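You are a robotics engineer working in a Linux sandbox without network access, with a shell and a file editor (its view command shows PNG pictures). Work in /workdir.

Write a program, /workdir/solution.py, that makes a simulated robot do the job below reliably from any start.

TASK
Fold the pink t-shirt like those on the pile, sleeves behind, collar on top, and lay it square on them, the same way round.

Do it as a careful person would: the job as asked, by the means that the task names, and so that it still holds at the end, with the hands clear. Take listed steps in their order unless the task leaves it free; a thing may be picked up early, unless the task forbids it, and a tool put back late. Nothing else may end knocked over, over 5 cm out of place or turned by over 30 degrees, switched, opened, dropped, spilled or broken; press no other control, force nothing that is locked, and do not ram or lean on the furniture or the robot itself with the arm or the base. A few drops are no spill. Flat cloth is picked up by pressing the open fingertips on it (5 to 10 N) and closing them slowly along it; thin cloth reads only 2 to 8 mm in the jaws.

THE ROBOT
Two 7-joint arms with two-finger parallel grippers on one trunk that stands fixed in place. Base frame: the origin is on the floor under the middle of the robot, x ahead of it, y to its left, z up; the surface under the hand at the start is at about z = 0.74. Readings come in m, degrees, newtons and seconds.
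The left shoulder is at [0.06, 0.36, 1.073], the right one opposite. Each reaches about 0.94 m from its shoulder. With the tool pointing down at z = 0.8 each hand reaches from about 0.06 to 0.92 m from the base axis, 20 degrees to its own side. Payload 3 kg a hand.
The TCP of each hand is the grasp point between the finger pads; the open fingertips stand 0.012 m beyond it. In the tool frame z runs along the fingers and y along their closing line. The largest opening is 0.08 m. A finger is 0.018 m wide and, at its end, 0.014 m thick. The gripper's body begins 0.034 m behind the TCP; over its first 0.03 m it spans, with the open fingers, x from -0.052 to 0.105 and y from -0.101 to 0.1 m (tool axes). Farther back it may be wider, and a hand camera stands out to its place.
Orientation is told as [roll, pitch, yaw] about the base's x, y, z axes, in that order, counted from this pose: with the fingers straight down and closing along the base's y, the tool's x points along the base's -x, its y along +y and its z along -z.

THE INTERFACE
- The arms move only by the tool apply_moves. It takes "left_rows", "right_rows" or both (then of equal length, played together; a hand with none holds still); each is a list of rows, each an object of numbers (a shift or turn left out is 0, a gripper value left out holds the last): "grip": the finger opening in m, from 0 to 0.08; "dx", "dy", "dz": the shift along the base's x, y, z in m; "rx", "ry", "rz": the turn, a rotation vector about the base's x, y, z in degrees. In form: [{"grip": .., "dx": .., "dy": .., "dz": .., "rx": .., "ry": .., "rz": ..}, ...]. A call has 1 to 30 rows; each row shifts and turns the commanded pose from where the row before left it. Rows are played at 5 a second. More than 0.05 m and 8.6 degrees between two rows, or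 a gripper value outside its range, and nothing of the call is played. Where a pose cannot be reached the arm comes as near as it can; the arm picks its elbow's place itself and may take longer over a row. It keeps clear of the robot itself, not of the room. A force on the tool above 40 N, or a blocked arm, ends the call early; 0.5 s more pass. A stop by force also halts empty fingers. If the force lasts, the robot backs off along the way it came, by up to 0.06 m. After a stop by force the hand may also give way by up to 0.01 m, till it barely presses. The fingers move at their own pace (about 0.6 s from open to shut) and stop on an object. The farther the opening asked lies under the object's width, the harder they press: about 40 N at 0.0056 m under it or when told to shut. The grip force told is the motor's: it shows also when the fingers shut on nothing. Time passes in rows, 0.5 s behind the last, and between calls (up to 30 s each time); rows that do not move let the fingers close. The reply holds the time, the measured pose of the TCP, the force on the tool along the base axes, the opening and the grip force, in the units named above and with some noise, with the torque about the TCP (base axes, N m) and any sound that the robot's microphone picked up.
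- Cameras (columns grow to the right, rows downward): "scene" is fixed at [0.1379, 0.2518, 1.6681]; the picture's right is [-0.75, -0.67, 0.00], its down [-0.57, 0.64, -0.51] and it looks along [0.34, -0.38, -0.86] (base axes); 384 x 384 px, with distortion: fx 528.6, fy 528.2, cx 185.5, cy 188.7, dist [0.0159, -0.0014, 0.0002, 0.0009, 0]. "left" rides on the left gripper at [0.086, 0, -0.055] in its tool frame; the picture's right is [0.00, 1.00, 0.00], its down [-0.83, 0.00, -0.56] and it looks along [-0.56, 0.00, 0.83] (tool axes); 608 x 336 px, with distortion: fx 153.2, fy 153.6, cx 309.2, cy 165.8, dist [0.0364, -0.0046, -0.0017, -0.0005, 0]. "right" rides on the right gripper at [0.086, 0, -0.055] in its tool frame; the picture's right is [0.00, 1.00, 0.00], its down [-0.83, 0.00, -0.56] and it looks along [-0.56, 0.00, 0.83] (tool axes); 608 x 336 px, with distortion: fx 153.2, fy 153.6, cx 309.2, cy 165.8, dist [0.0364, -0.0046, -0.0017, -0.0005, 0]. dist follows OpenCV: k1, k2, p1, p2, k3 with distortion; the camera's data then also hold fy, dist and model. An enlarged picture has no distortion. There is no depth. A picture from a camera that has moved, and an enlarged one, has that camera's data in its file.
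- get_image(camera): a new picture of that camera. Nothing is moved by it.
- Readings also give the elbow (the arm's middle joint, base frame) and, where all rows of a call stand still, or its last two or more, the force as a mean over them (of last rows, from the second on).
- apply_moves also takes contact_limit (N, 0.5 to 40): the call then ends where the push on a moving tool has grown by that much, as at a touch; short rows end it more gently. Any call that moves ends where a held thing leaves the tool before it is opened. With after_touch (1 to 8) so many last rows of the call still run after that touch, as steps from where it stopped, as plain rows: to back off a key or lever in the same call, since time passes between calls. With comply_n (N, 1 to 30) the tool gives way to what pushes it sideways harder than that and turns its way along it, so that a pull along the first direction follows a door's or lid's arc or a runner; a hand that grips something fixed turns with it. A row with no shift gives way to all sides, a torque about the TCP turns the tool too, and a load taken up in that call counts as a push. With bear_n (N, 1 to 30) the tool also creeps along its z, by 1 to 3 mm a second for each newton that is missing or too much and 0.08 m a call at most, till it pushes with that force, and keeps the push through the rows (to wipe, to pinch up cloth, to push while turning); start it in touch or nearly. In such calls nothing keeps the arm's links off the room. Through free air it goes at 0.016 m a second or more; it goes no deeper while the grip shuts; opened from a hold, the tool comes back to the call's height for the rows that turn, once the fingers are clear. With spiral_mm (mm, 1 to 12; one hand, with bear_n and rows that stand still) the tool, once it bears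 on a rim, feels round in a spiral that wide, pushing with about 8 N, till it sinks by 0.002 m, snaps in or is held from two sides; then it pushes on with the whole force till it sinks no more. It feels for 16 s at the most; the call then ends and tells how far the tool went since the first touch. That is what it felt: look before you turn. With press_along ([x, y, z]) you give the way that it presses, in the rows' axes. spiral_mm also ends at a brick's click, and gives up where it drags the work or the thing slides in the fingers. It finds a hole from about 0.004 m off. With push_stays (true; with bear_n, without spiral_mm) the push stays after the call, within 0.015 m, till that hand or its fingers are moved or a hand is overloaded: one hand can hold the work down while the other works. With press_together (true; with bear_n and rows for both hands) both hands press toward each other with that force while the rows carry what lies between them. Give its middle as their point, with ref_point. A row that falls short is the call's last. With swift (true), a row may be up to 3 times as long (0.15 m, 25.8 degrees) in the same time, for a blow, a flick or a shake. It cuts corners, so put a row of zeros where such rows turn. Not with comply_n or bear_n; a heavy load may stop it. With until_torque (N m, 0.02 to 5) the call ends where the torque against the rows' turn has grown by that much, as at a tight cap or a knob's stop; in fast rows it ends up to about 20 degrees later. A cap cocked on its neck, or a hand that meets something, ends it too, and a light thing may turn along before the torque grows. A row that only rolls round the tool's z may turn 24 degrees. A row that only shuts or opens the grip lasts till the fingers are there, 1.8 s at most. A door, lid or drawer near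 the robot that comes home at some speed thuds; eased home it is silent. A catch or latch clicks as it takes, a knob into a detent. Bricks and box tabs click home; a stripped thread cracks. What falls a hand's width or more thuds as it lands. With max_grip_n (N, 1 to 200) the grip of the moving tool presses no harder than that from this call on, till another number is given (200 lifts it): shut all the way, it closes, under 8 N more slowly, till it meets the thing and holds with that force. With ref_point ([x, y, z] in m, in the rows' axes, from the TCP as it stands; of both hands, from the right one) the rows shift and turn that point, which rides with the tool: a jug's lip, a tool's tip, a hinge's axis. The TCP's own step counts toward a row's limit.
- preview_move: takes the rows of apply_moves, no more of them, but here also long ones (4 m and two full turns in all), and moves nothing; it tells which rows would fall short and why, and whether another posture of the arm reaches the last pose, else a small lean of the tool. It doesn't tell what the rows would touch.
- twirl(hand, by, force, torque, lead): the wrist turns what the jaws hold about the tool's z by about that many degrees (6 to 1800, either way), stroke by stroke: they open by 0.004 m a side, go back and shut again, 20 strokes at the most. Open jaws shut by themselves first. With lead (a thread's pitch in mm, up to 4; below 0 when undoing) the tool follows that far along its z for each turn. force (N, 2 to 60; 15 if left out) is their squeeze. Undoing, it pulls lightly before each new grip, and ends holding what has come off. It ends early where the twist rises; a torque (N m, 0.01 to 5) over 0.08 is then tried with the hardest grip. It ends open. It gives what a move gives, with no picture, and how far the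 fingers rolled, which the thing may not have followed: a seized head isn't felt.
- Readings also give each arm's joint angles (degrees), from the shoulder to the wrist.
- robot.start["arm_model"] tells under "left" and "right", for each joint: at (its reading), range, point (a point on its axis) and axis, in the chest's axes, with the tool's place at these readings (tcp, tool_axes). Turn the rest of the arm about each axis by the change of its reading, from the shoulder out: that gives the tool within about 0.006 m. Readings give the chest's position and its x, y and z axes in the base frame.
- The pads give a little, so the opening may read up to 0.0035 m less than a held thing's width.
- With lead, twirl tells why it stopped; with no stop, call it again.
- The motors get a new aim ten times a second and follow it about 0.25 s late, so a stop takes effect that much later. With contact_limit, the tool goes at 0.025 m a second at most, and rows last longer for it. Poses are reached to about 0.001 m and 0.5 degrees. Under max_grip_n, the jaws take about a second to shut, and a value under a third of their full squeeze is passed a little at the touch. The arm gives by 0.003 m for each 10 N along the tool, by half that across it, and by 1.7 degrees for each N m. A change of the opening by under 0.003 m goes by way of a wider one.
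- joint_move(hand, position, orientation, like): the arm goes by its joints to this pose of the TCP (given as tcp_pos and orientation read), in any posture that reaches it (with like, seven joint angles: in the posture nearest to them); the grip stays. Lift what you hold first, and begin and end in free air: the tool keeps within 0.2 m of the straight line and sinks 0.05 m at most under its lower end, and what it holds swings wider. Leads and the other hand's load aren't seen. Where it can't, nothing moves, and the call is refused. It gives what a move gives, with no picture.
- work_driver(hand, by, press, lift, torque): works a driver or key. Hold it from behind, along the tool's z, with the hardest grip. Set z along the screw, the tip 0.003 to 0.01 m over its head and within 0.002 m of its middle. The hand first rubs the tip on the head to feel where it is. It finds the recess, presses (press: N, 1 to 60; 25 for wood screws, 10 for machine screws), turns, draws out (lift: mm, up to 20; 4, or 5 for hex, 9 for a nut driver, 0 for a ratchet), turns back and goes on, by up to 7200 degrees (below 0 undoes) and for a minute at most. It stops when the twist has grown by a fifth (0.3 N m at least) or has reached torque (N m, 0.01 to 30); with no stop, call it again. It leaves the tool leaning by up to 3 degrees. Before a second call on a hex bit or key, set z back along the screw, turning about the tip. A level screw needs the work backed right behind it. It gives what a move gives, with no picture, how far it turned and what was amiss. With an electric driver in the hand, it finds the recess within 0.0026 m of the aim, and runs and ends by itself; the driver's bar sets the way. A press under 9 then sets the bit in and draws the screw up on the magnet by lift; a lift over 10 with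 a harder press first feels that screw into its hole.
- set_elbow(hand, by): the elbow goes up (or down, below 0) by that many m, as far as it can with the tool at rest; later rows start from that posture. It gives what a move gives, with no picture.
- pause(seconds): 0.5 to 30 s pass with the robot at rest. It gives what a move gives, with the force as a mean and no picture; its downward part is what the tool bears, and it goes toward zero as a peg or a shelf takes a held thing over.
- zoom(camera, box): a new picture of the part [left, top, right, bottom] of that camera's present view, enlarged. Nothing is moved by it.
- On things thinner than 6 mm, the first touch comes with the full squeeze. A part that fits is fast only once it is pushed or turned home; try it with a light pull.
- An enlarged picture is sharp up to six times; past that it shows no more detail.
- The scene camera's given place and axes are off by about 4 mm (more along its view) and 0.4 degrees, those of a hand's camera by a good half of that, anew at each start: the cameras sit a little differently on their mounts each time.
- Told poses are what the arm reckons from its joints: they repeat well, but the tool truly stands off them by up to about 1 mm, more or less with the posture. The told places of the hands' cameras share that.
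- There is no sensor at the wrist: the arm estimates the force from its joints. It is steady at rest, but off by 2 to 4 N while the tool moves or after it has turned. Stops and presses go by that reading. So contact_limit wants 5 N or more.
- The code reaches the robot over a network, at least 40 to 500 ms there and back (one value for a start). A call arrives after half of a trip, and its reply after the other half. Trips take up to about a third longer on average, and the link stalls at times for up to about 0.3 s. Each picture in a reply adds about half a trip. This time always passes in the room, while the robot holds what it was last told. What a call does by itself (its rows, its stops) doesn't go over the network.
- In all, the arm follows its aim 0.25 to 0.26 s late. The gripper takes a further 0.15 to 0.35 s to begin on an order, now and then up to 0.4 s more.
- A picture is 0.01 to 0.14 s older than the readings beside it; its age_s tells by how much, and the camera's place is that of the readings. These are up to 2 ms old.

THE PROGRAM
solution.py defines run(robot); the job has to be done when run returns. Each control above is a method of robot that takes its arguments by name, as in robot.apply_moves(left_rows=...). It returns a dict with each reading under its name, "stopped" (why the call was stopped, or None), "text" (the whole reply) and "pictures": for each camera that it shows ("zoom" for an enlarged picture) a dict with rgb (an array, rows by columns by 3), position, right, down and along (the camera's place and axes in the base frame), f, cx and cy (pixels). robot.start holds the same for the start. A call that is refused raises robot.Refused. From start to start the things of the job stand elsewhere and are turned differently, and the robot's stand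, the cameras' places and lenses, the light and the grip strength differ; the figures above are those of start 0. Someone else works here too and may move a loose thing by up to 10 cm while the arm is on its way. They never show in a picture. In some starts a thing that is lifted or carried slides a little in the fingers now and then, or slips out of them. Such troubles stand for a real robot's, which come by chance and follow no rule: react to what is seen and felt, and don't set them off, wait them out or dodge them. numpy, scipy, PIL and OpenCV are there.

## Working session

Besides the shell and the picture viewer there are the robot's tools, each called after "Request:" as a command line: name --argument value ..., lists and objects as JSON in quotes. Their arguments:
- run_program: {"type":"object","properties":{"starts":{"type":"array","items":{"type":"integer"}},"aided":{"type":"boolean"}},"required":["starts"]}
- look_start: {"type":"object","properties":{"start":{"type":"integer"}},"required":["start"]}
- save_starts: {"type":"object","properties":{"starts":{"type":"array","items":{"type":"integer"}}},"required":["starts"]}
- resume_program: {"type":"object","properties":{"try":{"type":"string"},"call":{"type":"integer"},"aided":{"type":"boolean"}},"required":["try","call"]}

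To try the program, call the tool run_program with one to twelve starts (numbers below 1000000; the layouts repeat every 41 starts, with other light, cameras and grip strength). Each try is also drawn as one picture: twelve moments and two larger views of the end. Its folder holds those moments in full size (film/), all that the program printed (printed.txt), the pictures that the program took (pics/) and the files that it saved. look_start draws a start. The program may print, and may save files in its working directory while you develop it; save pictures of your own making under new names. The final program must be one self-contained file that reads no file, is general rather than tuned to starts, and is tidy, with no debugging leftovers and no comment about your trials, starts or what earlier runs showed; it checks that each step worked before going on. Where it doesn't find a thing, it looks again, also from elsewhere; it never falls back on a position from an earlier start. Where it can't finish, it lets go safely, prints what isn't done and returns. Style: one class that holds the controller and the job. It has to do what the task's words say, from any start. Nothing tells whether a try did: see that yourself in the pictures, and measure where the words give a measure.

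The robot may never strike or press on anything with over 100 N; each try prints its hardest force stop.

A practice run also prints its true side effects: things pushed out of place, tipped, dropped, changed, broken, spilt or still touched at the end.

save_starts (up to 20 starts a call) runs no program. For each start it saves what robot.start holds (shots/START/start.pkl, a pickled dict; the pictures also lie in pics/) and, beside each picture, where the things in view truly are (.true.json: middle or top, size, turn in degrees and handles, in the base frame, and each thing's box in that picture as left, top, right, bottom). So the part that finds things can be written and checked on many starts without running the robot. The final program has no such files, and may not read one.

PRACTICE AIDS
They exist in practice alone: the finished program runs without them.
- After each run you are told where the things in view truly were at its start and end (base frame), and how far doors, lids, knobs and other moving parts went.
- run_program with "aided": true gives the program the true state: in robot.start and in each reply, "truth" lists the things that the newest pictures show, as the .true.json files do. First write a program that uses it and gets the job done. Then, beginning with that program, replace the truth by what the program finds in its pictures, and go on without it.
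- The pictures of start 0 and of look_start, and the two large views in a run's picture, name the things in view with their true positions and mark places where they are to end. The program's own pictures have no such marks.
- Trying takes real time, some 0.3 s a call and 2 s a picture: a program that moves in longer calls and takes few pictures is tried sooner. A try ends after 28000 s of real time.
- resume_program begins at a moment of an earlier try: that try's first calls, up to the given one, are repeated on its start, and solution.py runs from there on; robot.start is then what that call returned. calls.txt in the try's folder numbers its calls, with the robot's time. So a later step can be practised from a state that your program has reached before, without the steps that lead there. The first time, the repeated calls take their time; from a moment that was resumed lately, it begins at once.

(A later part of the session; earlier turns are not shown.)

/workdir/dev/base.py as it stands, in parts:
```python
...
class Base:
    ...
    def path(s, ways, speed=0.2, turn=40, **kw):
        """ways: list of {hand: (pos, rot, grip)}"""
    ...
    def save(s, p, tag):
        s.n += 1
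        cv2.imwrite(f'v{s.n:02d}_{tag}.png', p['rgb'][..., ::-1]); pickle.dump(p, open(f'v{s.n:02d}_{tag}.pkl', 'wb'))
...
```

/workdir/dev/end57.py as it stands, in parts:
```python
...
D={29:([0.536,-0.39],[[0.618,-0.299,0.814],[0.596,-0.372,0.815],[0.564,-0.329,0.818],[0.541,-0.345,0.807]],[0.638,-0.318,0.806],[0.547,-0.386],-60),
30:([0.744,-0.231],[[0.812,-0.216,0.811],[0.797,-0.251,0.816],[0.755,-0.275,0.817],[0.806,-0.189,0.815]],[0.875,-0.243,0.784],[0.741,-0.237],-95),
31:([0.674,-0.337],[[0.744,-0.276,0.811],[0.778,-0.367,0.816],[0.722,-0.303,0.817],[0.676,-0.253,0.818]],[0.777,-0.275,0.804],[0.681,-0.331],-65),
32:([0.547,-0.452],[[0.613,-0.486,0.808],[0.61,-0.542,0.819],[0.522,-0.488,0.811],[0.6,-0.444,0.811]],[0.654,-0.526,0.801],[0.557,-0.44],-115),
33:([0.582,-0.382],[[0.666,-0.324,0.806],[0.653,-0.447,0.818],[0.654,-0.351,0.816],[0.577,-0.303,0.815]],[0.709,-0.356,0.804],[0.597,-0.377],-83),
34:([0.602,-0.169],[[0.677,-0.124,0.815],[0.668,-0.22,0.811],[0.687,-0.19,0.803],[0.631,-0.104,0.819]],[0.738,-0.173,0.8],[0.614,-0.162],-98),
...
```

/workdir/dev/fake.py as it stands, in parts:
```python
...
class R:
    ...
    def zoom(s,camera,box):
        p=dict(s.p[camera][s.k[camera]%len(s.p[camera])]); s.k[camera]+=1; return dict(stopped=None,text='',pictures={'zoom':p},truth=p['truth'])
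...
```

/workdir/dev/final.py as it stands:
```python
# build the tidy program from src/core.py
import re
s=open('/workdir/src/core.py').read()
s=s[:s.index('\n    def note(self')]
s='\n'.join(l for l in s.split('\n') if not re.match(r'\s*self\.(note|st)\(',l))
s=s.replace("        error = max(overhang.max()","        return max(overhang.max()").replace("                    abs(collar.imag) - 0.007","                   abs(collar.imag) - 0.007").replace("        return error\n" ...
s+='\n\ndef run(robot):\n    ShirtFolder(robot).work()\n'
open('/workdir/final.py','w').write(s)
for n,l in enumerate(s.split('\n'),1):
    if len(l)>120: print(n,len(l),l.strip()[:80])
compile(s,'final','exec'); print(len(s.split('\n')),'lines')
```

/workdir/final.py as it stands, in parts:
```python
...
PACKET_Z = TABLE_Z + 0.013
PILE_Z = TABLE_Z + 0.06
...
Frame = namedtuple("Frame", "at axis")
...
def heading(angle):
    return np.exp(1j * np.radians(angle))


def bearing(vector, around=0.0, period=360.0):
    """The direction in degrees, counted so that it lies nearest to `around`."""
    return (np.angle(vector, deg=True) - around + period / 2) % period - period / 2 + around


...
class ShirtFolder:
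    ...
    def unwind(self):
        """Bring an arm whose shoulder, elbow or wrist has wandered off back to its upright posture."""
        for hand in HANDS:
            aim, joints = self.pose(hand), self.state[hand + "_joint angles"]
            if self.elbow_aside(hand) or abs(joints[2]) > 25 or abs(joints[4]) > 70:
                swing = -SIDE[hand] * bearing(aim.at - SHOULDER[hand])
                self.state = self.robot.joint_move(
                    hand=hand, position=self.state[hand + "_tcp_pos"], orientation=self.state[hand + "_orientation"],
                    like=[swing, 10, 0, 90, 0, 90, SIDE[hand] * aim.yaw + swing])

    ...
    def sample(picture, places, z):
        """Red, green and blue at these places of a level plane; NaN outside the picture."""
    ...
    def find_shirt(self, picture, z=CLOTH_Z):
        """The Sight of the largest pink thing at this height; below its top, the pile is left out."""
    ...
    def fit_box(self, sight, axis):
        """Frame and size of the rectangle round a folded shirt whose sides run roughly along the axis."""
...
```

View /tmp/sheet57.png

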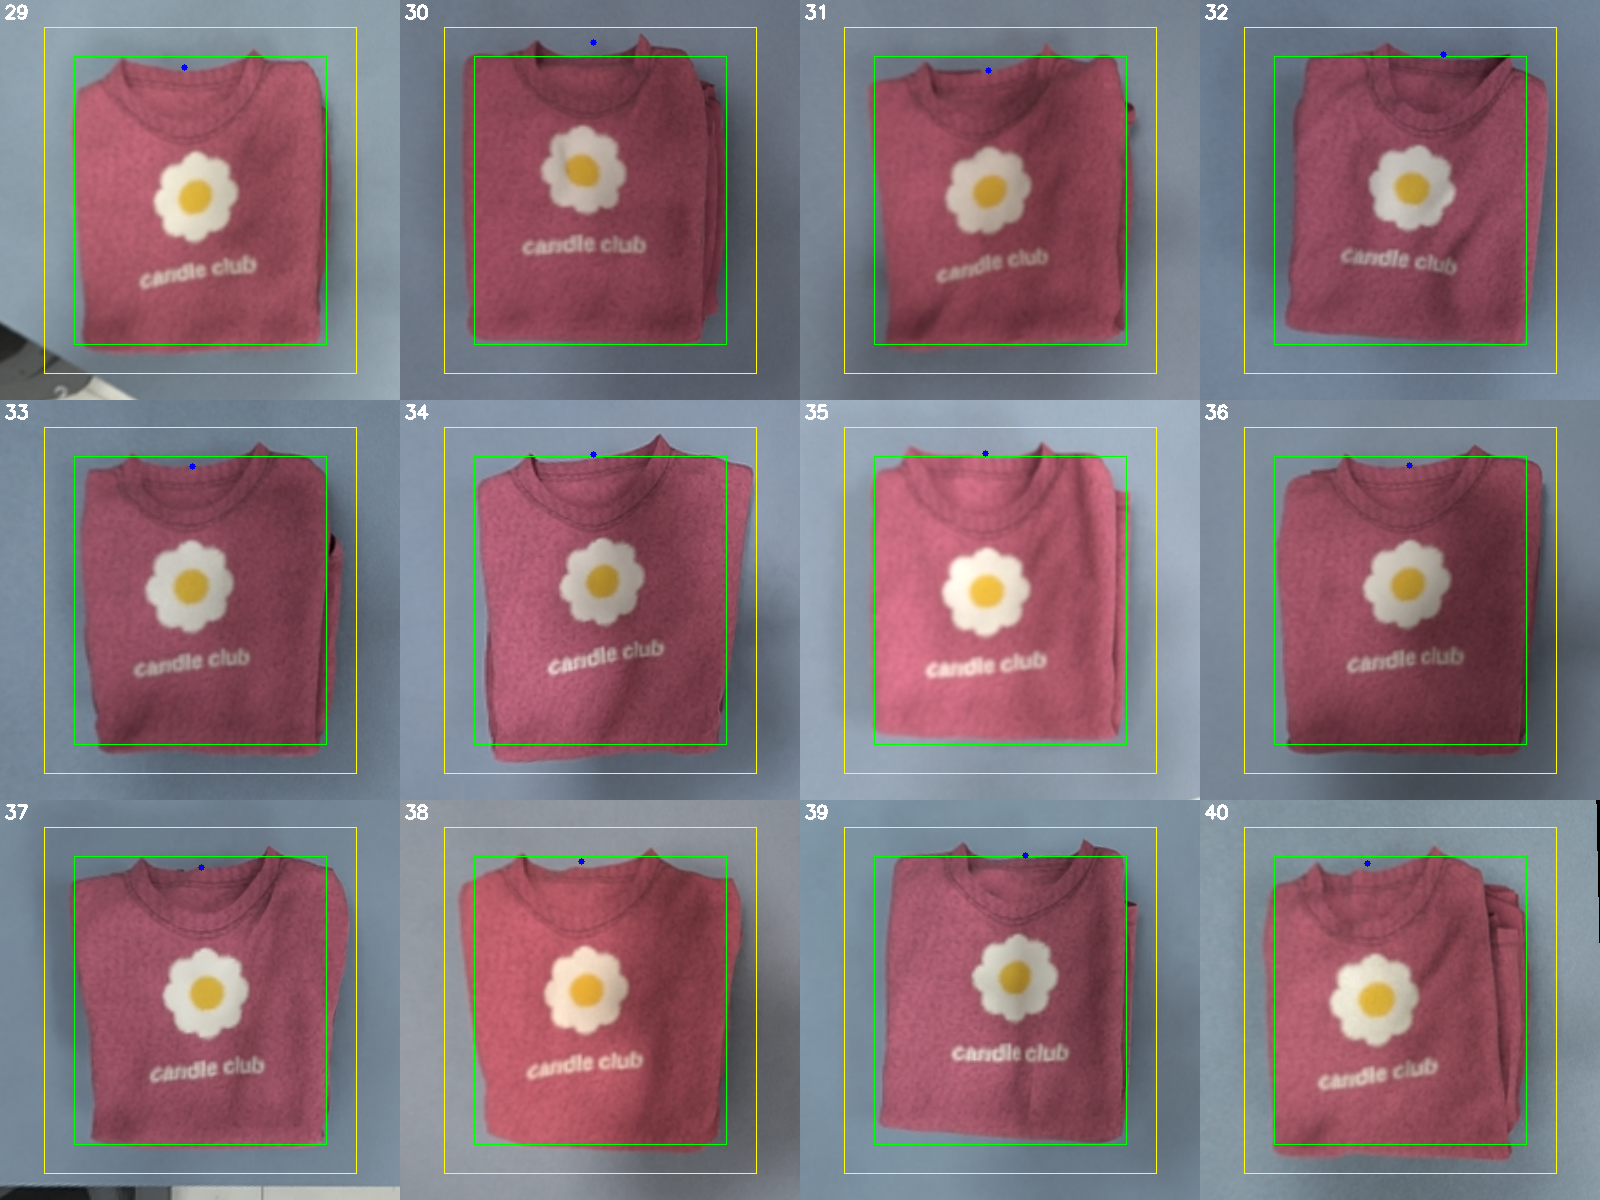

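```bash
cd /workdir && cat > dev/meas57.py <<'E'
import sys,glob,json,numpy as np,cv2,types
sys.path.insert(0,'/workdir/dev'); sys.path.insert(0,'/workdir')
from end57 import D
from final import *
from PIL import Image
for s,(m,oc,n,p,t) in D.items():
    f=sorted(glob.glob(f'runs/057_start{s}/pics/*zoom.png'))[-1]
    pic={k:(np.array(v) if isinstance(v,list) else v) for k,v in json.load(open(f[:-3]+'json')).items()}
    pic['rgb']=np.array(Image.open(f).convert('RGB'))
    S=ShirtFolder(types.SimpleNamespace(start={})); ax=heading(t+90); c=complex(*p)
    si=S.find_shirt(pic,0.815); L=(si.outline-c)/ax*1000
    box,size=S.fit_box(si,ax); B=(si.outline-box.at)/box.axis
    P=(si.points-box.at)/box.axis
    # robust own rectangle: median of the edges
    e=[np.median([sg*f(P[abs(g(P)-u)<.002]*1).max() if sg>0 else -f(P[abs(g(P)-u)<.002]).min() for u in np.arange(-.085,.085,.01)]) for f,g in((np.real,np.imag),(np.imag,np.real)) for sg in (1,-1)]
    out=max(B.real.max()-e[0],-B.real.min()-e[1],B.imag.max()-e[2],-B.imag.min()-e[3])
    nk=(complex(*n[:2])-box.at)/box.axis
    print(s,'size %.0f x %.0f'%(size.real*1e3,size.imag*1e3),'full %.0f x %.0f'%(np.ptp(B.real)*1e3,np.ptp(B.imag)*1e3),'edges',np.round([L.real.max()-122,-L.real.min()-122,L.imag.max()-107.5,-L.imag.min()-107.5]),'turn %.1f'%bearing(box.axis/ax),'neck off own mid %.0f'%(nk.imag*1e3),'beyond median edges',np.round(1e3*np.array([B.real.max()-e[0],-B.real.min()-e[1],B.imag.max()-e[2],-B.imag.min()-e[3]])))
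E
python dev/meas57.py; head -5 runs/057_start32/calls.txt | cut -c1-200
```

```text
29 size 248 x 217 full 253 x 218 edges [3. 7. 0. 3.] turn 0.4 neck off own mid 14 beyond median edges [9. 2. 2. 2.]
30 size 254 x 222 full 259 x 223 edges [15.  0.  9. -0.] turn 0.1 neck off own mid 1 beyond median edges [11.  3.  1.  2.]
31 size 247 x 220 full 254 x 224 edges [8. 5. 4. 6.] turn 1.8 neck off own mid 9 beyond median edges [14.  1.  8.  5.]
32 size 243 x 213 full 247 x 214 edges [ 10.  -0. -12.  17.] turn -3.7 neck off own mid -15 beyond median edges [8. 1. 4. 1.]
33 size 257 x 219 full 262 x 221 edges [ 8.  9. -6. 13.] turn 2.0 neck off own mid 14 beyond median edges [12.  4.  2.  8.]
34 size 272 x 228 full 279 x 232 edges [16. 15. -4. 21.] turn -2.2 neck off own mid 20 beyond median edges [16. 10. 12. 10.]
35 size 244 x 217 full 250 x 218 edges [ 9. -4.  1.  2.] turn -0.9 neck off own mid 15 beyond median edges [9. 1. 1. 1.]
36 size 255 x 221 full 260 x 222 edges [ 6.  9. -4. 12.] turn -1.2 neck off own mid 1 beyond median edges [13.  1.  5.  3.]
37 size 247 x 233 full 252 x 236 edges [ 6.  2.  3. 18.] turn 0.4 neck off own mid 6 beyond median edges [15.  1. 11. 12.]
38 size 251 x 237 full 255 x 239 edges [ 4.  7. 12. 13.] turn 0.6 neck off own mid 16 beyond median edges [11.  3.  9. 12.]
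39 size 248 x 209 full 252 x 210 edges [11. -2. -6.  8.] turn -2.2 neck off own mid -9 beyond median edges [13.  2.  1.  1.]
40 size 256 x 223 full 262 x 225 edges [ 5. 13.  8.  2.] turn 0.3 neck off own mid 25 beyond median edges [14.  3.  3.  3.]
1 2.0 s apply_moves
2 2.3 s zoom
3 2.7 s zoom
4 6.3 s apply_moves
5 8.4 s apply_moves
```

View /workdir/runs/057_start40/film.png

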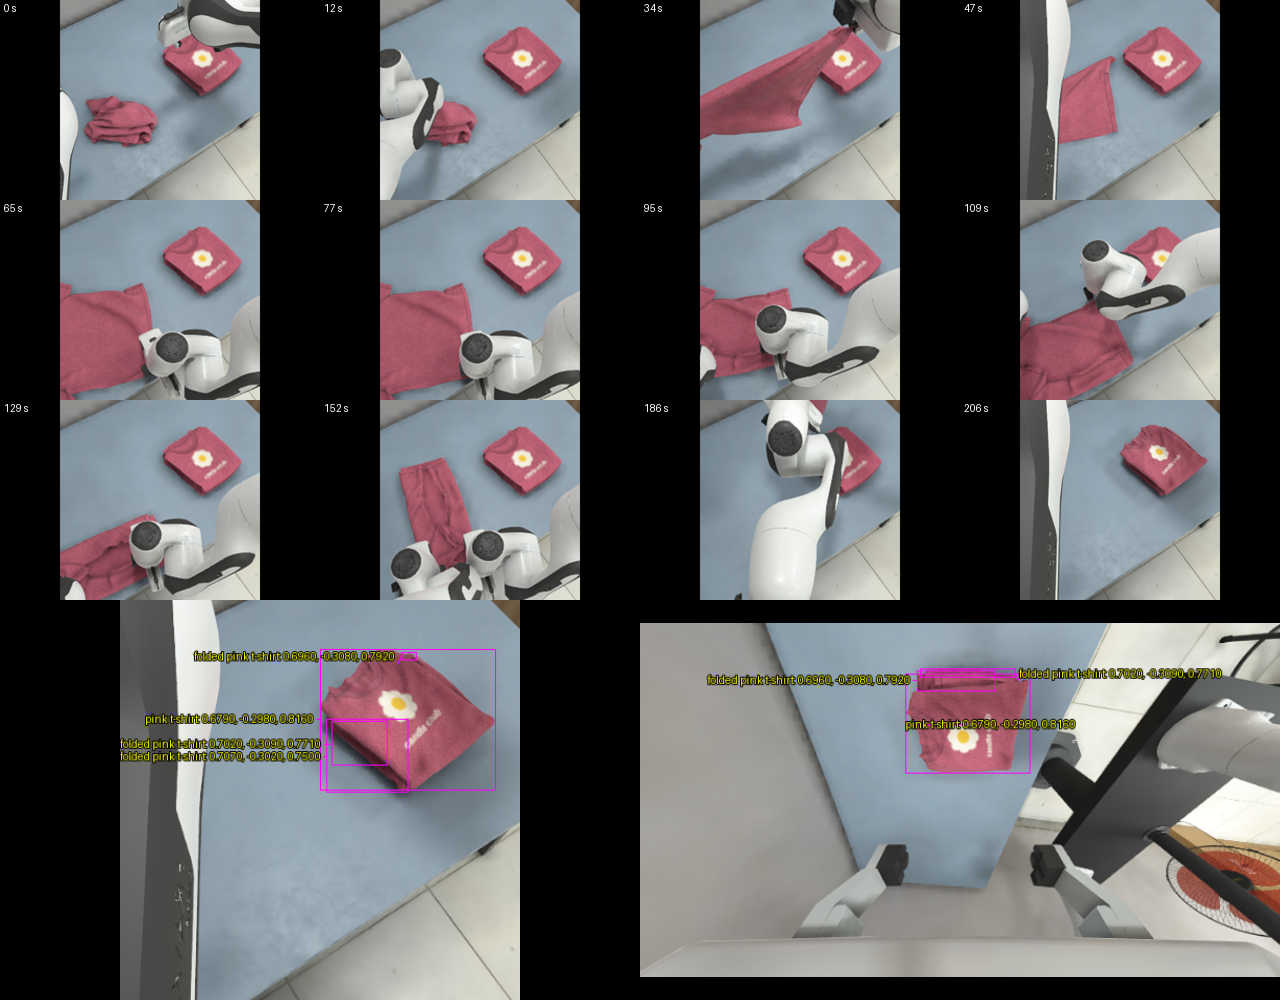

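```bash
cd /workdir && cat > dev/seq57.py <<'E'
import sys,glob,json,numpy as np,cv2,types
sys.path.insert(0,'/workdir/dev'); sys.path.insert(0,'/workdir')
from end57 import D
from final import *
from PIL import Image
def load(f):
    pic={k:(np.array(v) if isinstance(v,list) else v) for k,v in json.load(open(f[:-3]+'json')).items()}
    pic['rgb']=np.array(Image.open(f).convert('RGB')); return pic
tiles=[]
for s in (32,30,39):
    for f in sorted(glob.glob(f'runs/057_start{s}/pics/*zoom.png')):
        p=load(f); z=p['position'][2]
        if p['position'][1]>0 or 1.22<z<1.25:
            g=(80-np.arange(160))*0.005
            c=0.58+0.12j if p['position'][1]>0 else complex(*D[s][3]); k=1 if p['position'][1]>0 else .5
            im=np.nan_to_num(np.moveaxis(ShirtFolder.sample(p,c+k*(g[:,None]+1j*g),0.745 if k==1 else .815),0,-1)).clip(0,255).astype('u1').copy()
            cv2.putText(im,f'{s}:{f.split("/")[-1][:3]}',(2,12),0,.4,(255,255,0),1); tiles.append(im)
    while len(tiles)%11: tiles.append(np.zeros((160,160,3),'u1'))
Image.fromarray(np.vstack([np.hstack(tiles[i:i+11]) for i in range(0,len(tiles),11)])).save('/tmp/seq57.png')
for s in D:
    fs=sorted(glob.glob(f'runs/057_start{s}/pics/*zoom.png')); P=[load(f) for f in fs[-8:]]
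    S=ShirtFolder(types.SimpleNamespace(start={})); S.pile=Frame(complex(*D[s][3]),heading(D[s][4]+90))
    i=max(k for k,p in enumerate(P) if p['position'][1]>0)
    si=S.find_shirt(P[i],PACKET_Z); box,size=S.fit_box(si,1+0j); B=si.outline/box.axis
    r=load(fs[1]); pl=S.find_shirt(P[i+1],PILE_Z); 
    print(s,'packet on table %.0f x %.0f full %.0f x %.0f'%(size.real*1e3,size.imag*1e3,np.ptp(B.real)*1e3,np.ptp(B.imag)*1e3))
E
python dev/seq57.py
```

```text
29 packet on table 246 x 206 full 251 x 208
30 packet on table 262 x 197 full 267 x 200
31 packet on table 252 x 209 full 258 x 211
32 packet on table 251 x 213 full 256 x 215
33 packet on table 259 x 204 full 264 x 208
34 packet on table 266 x 197 full 268 x 198
35 packet on table 246 x 220 full 250 x 224
36 packet on table 255 x 204 full 258 x 207
37 packet on table 250 x 211 full 254 x 212
38 packet on table 252 x 208 full 256 x 211
39 packet on table 239 x 214 full 244 x 216
40 packet on table 257 x 216 full 260 x 218
```

View /tmp/seq57.png

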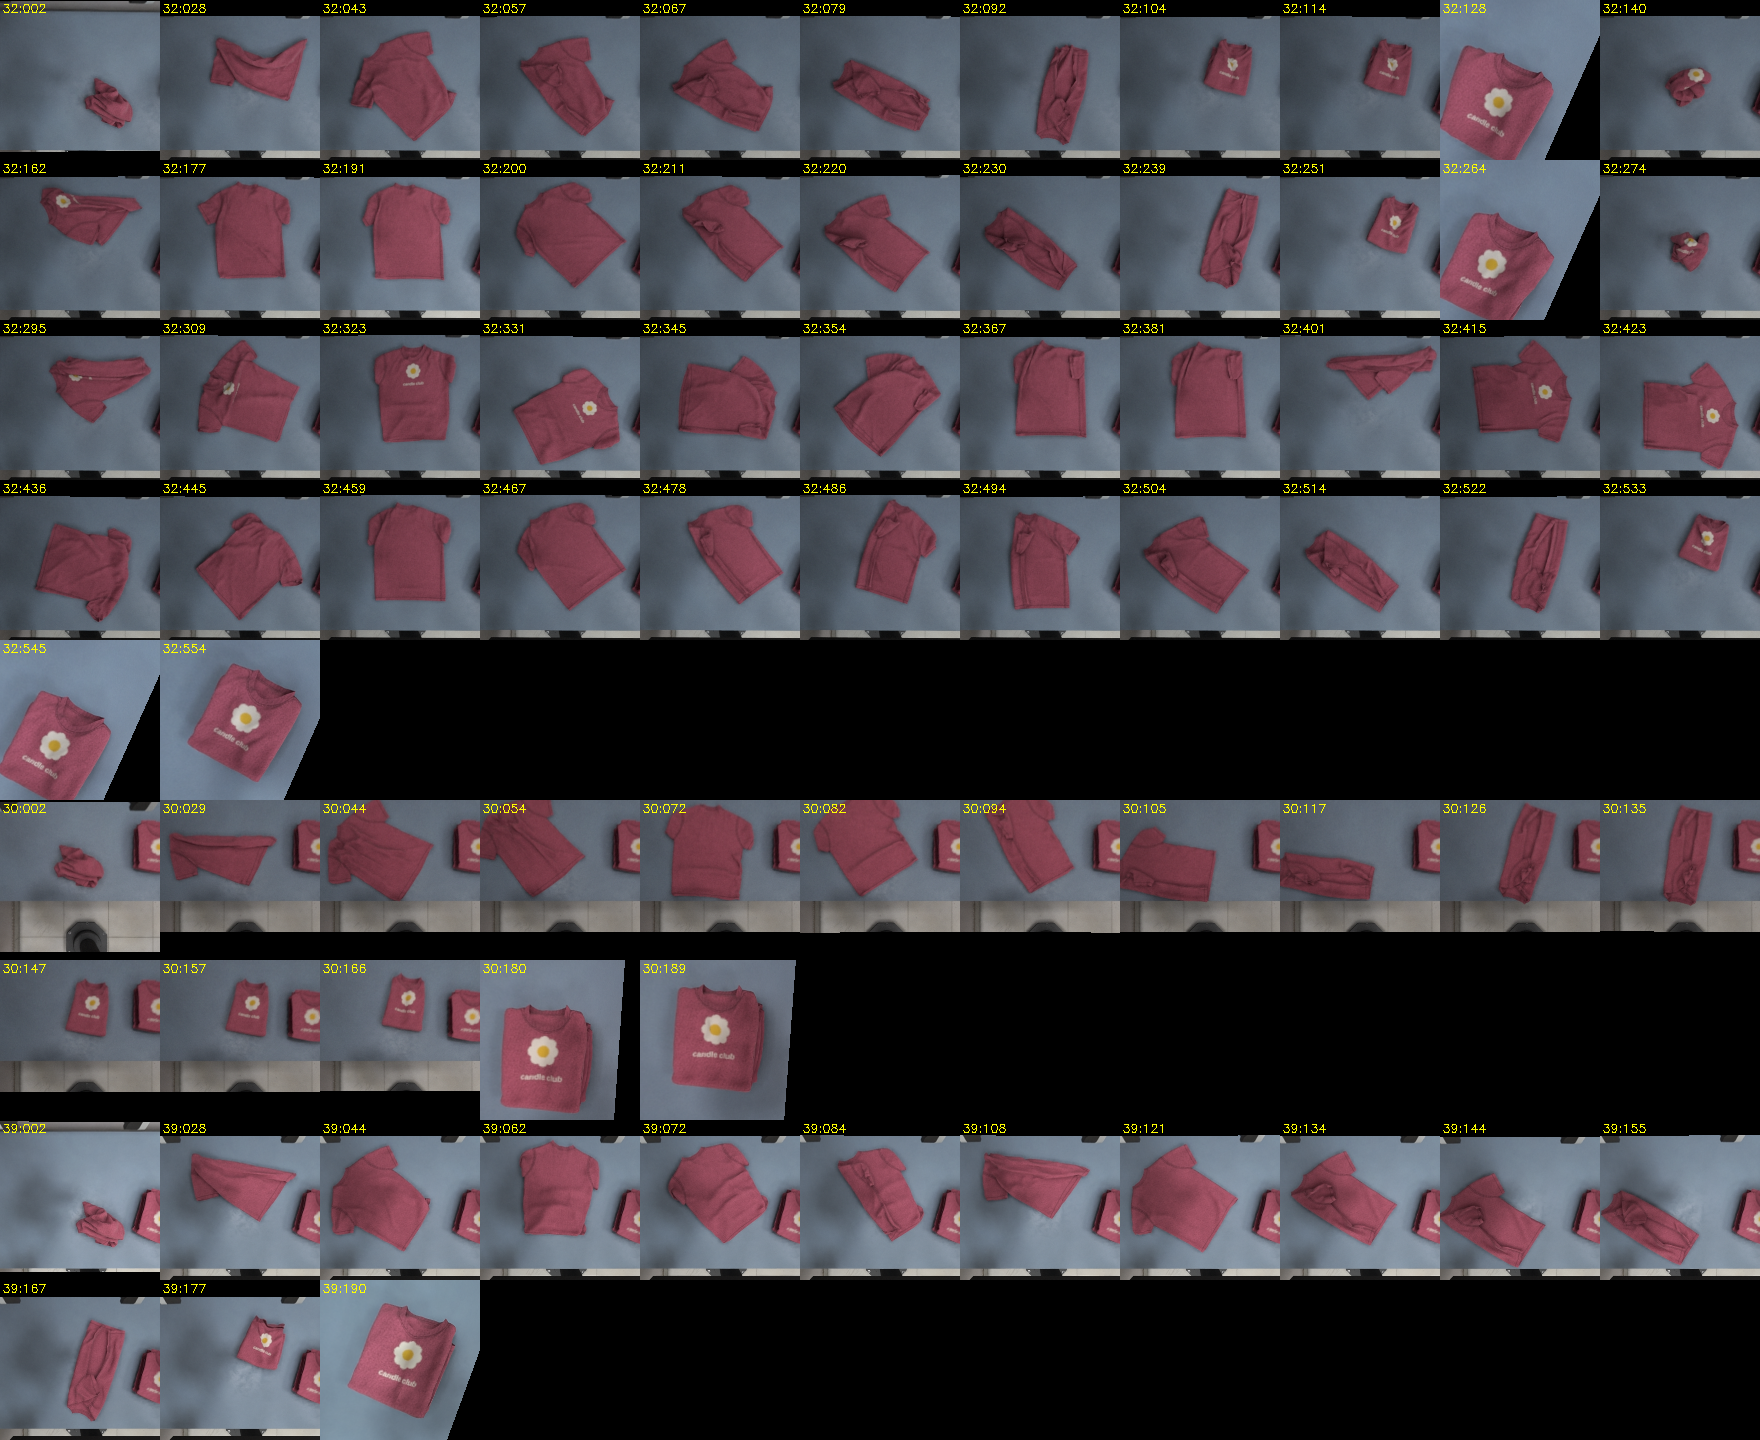

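View /workdir/runs/057_start34/film.png

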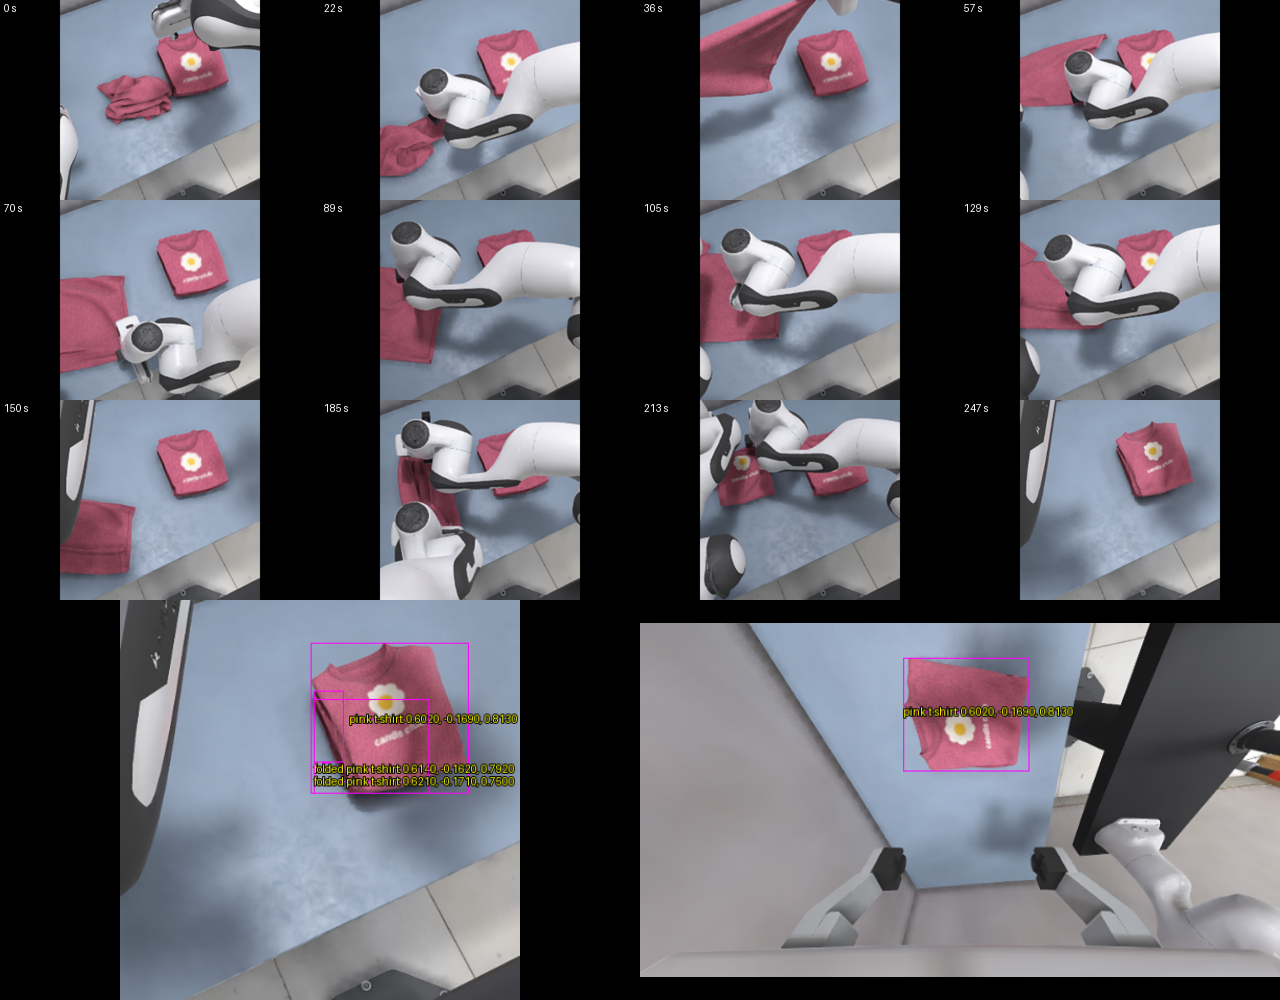

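```bash
cd /workdir && cmp solution.py runs/057_start29/solution.py && echo "same as tested"; grep -nE "open\(|pickle|truth|self\.note|self\.st\(|imwrite|\.save\(" solution.py; grep -n "print(" solution.py
```

```text
same as tested
1054:            print("The shirt is on the pile, but does not lie square on it.")
1056:            print("The pile is not back in its place.")
1126:        print("The shirt is not folded and stacked:", trouble)
```

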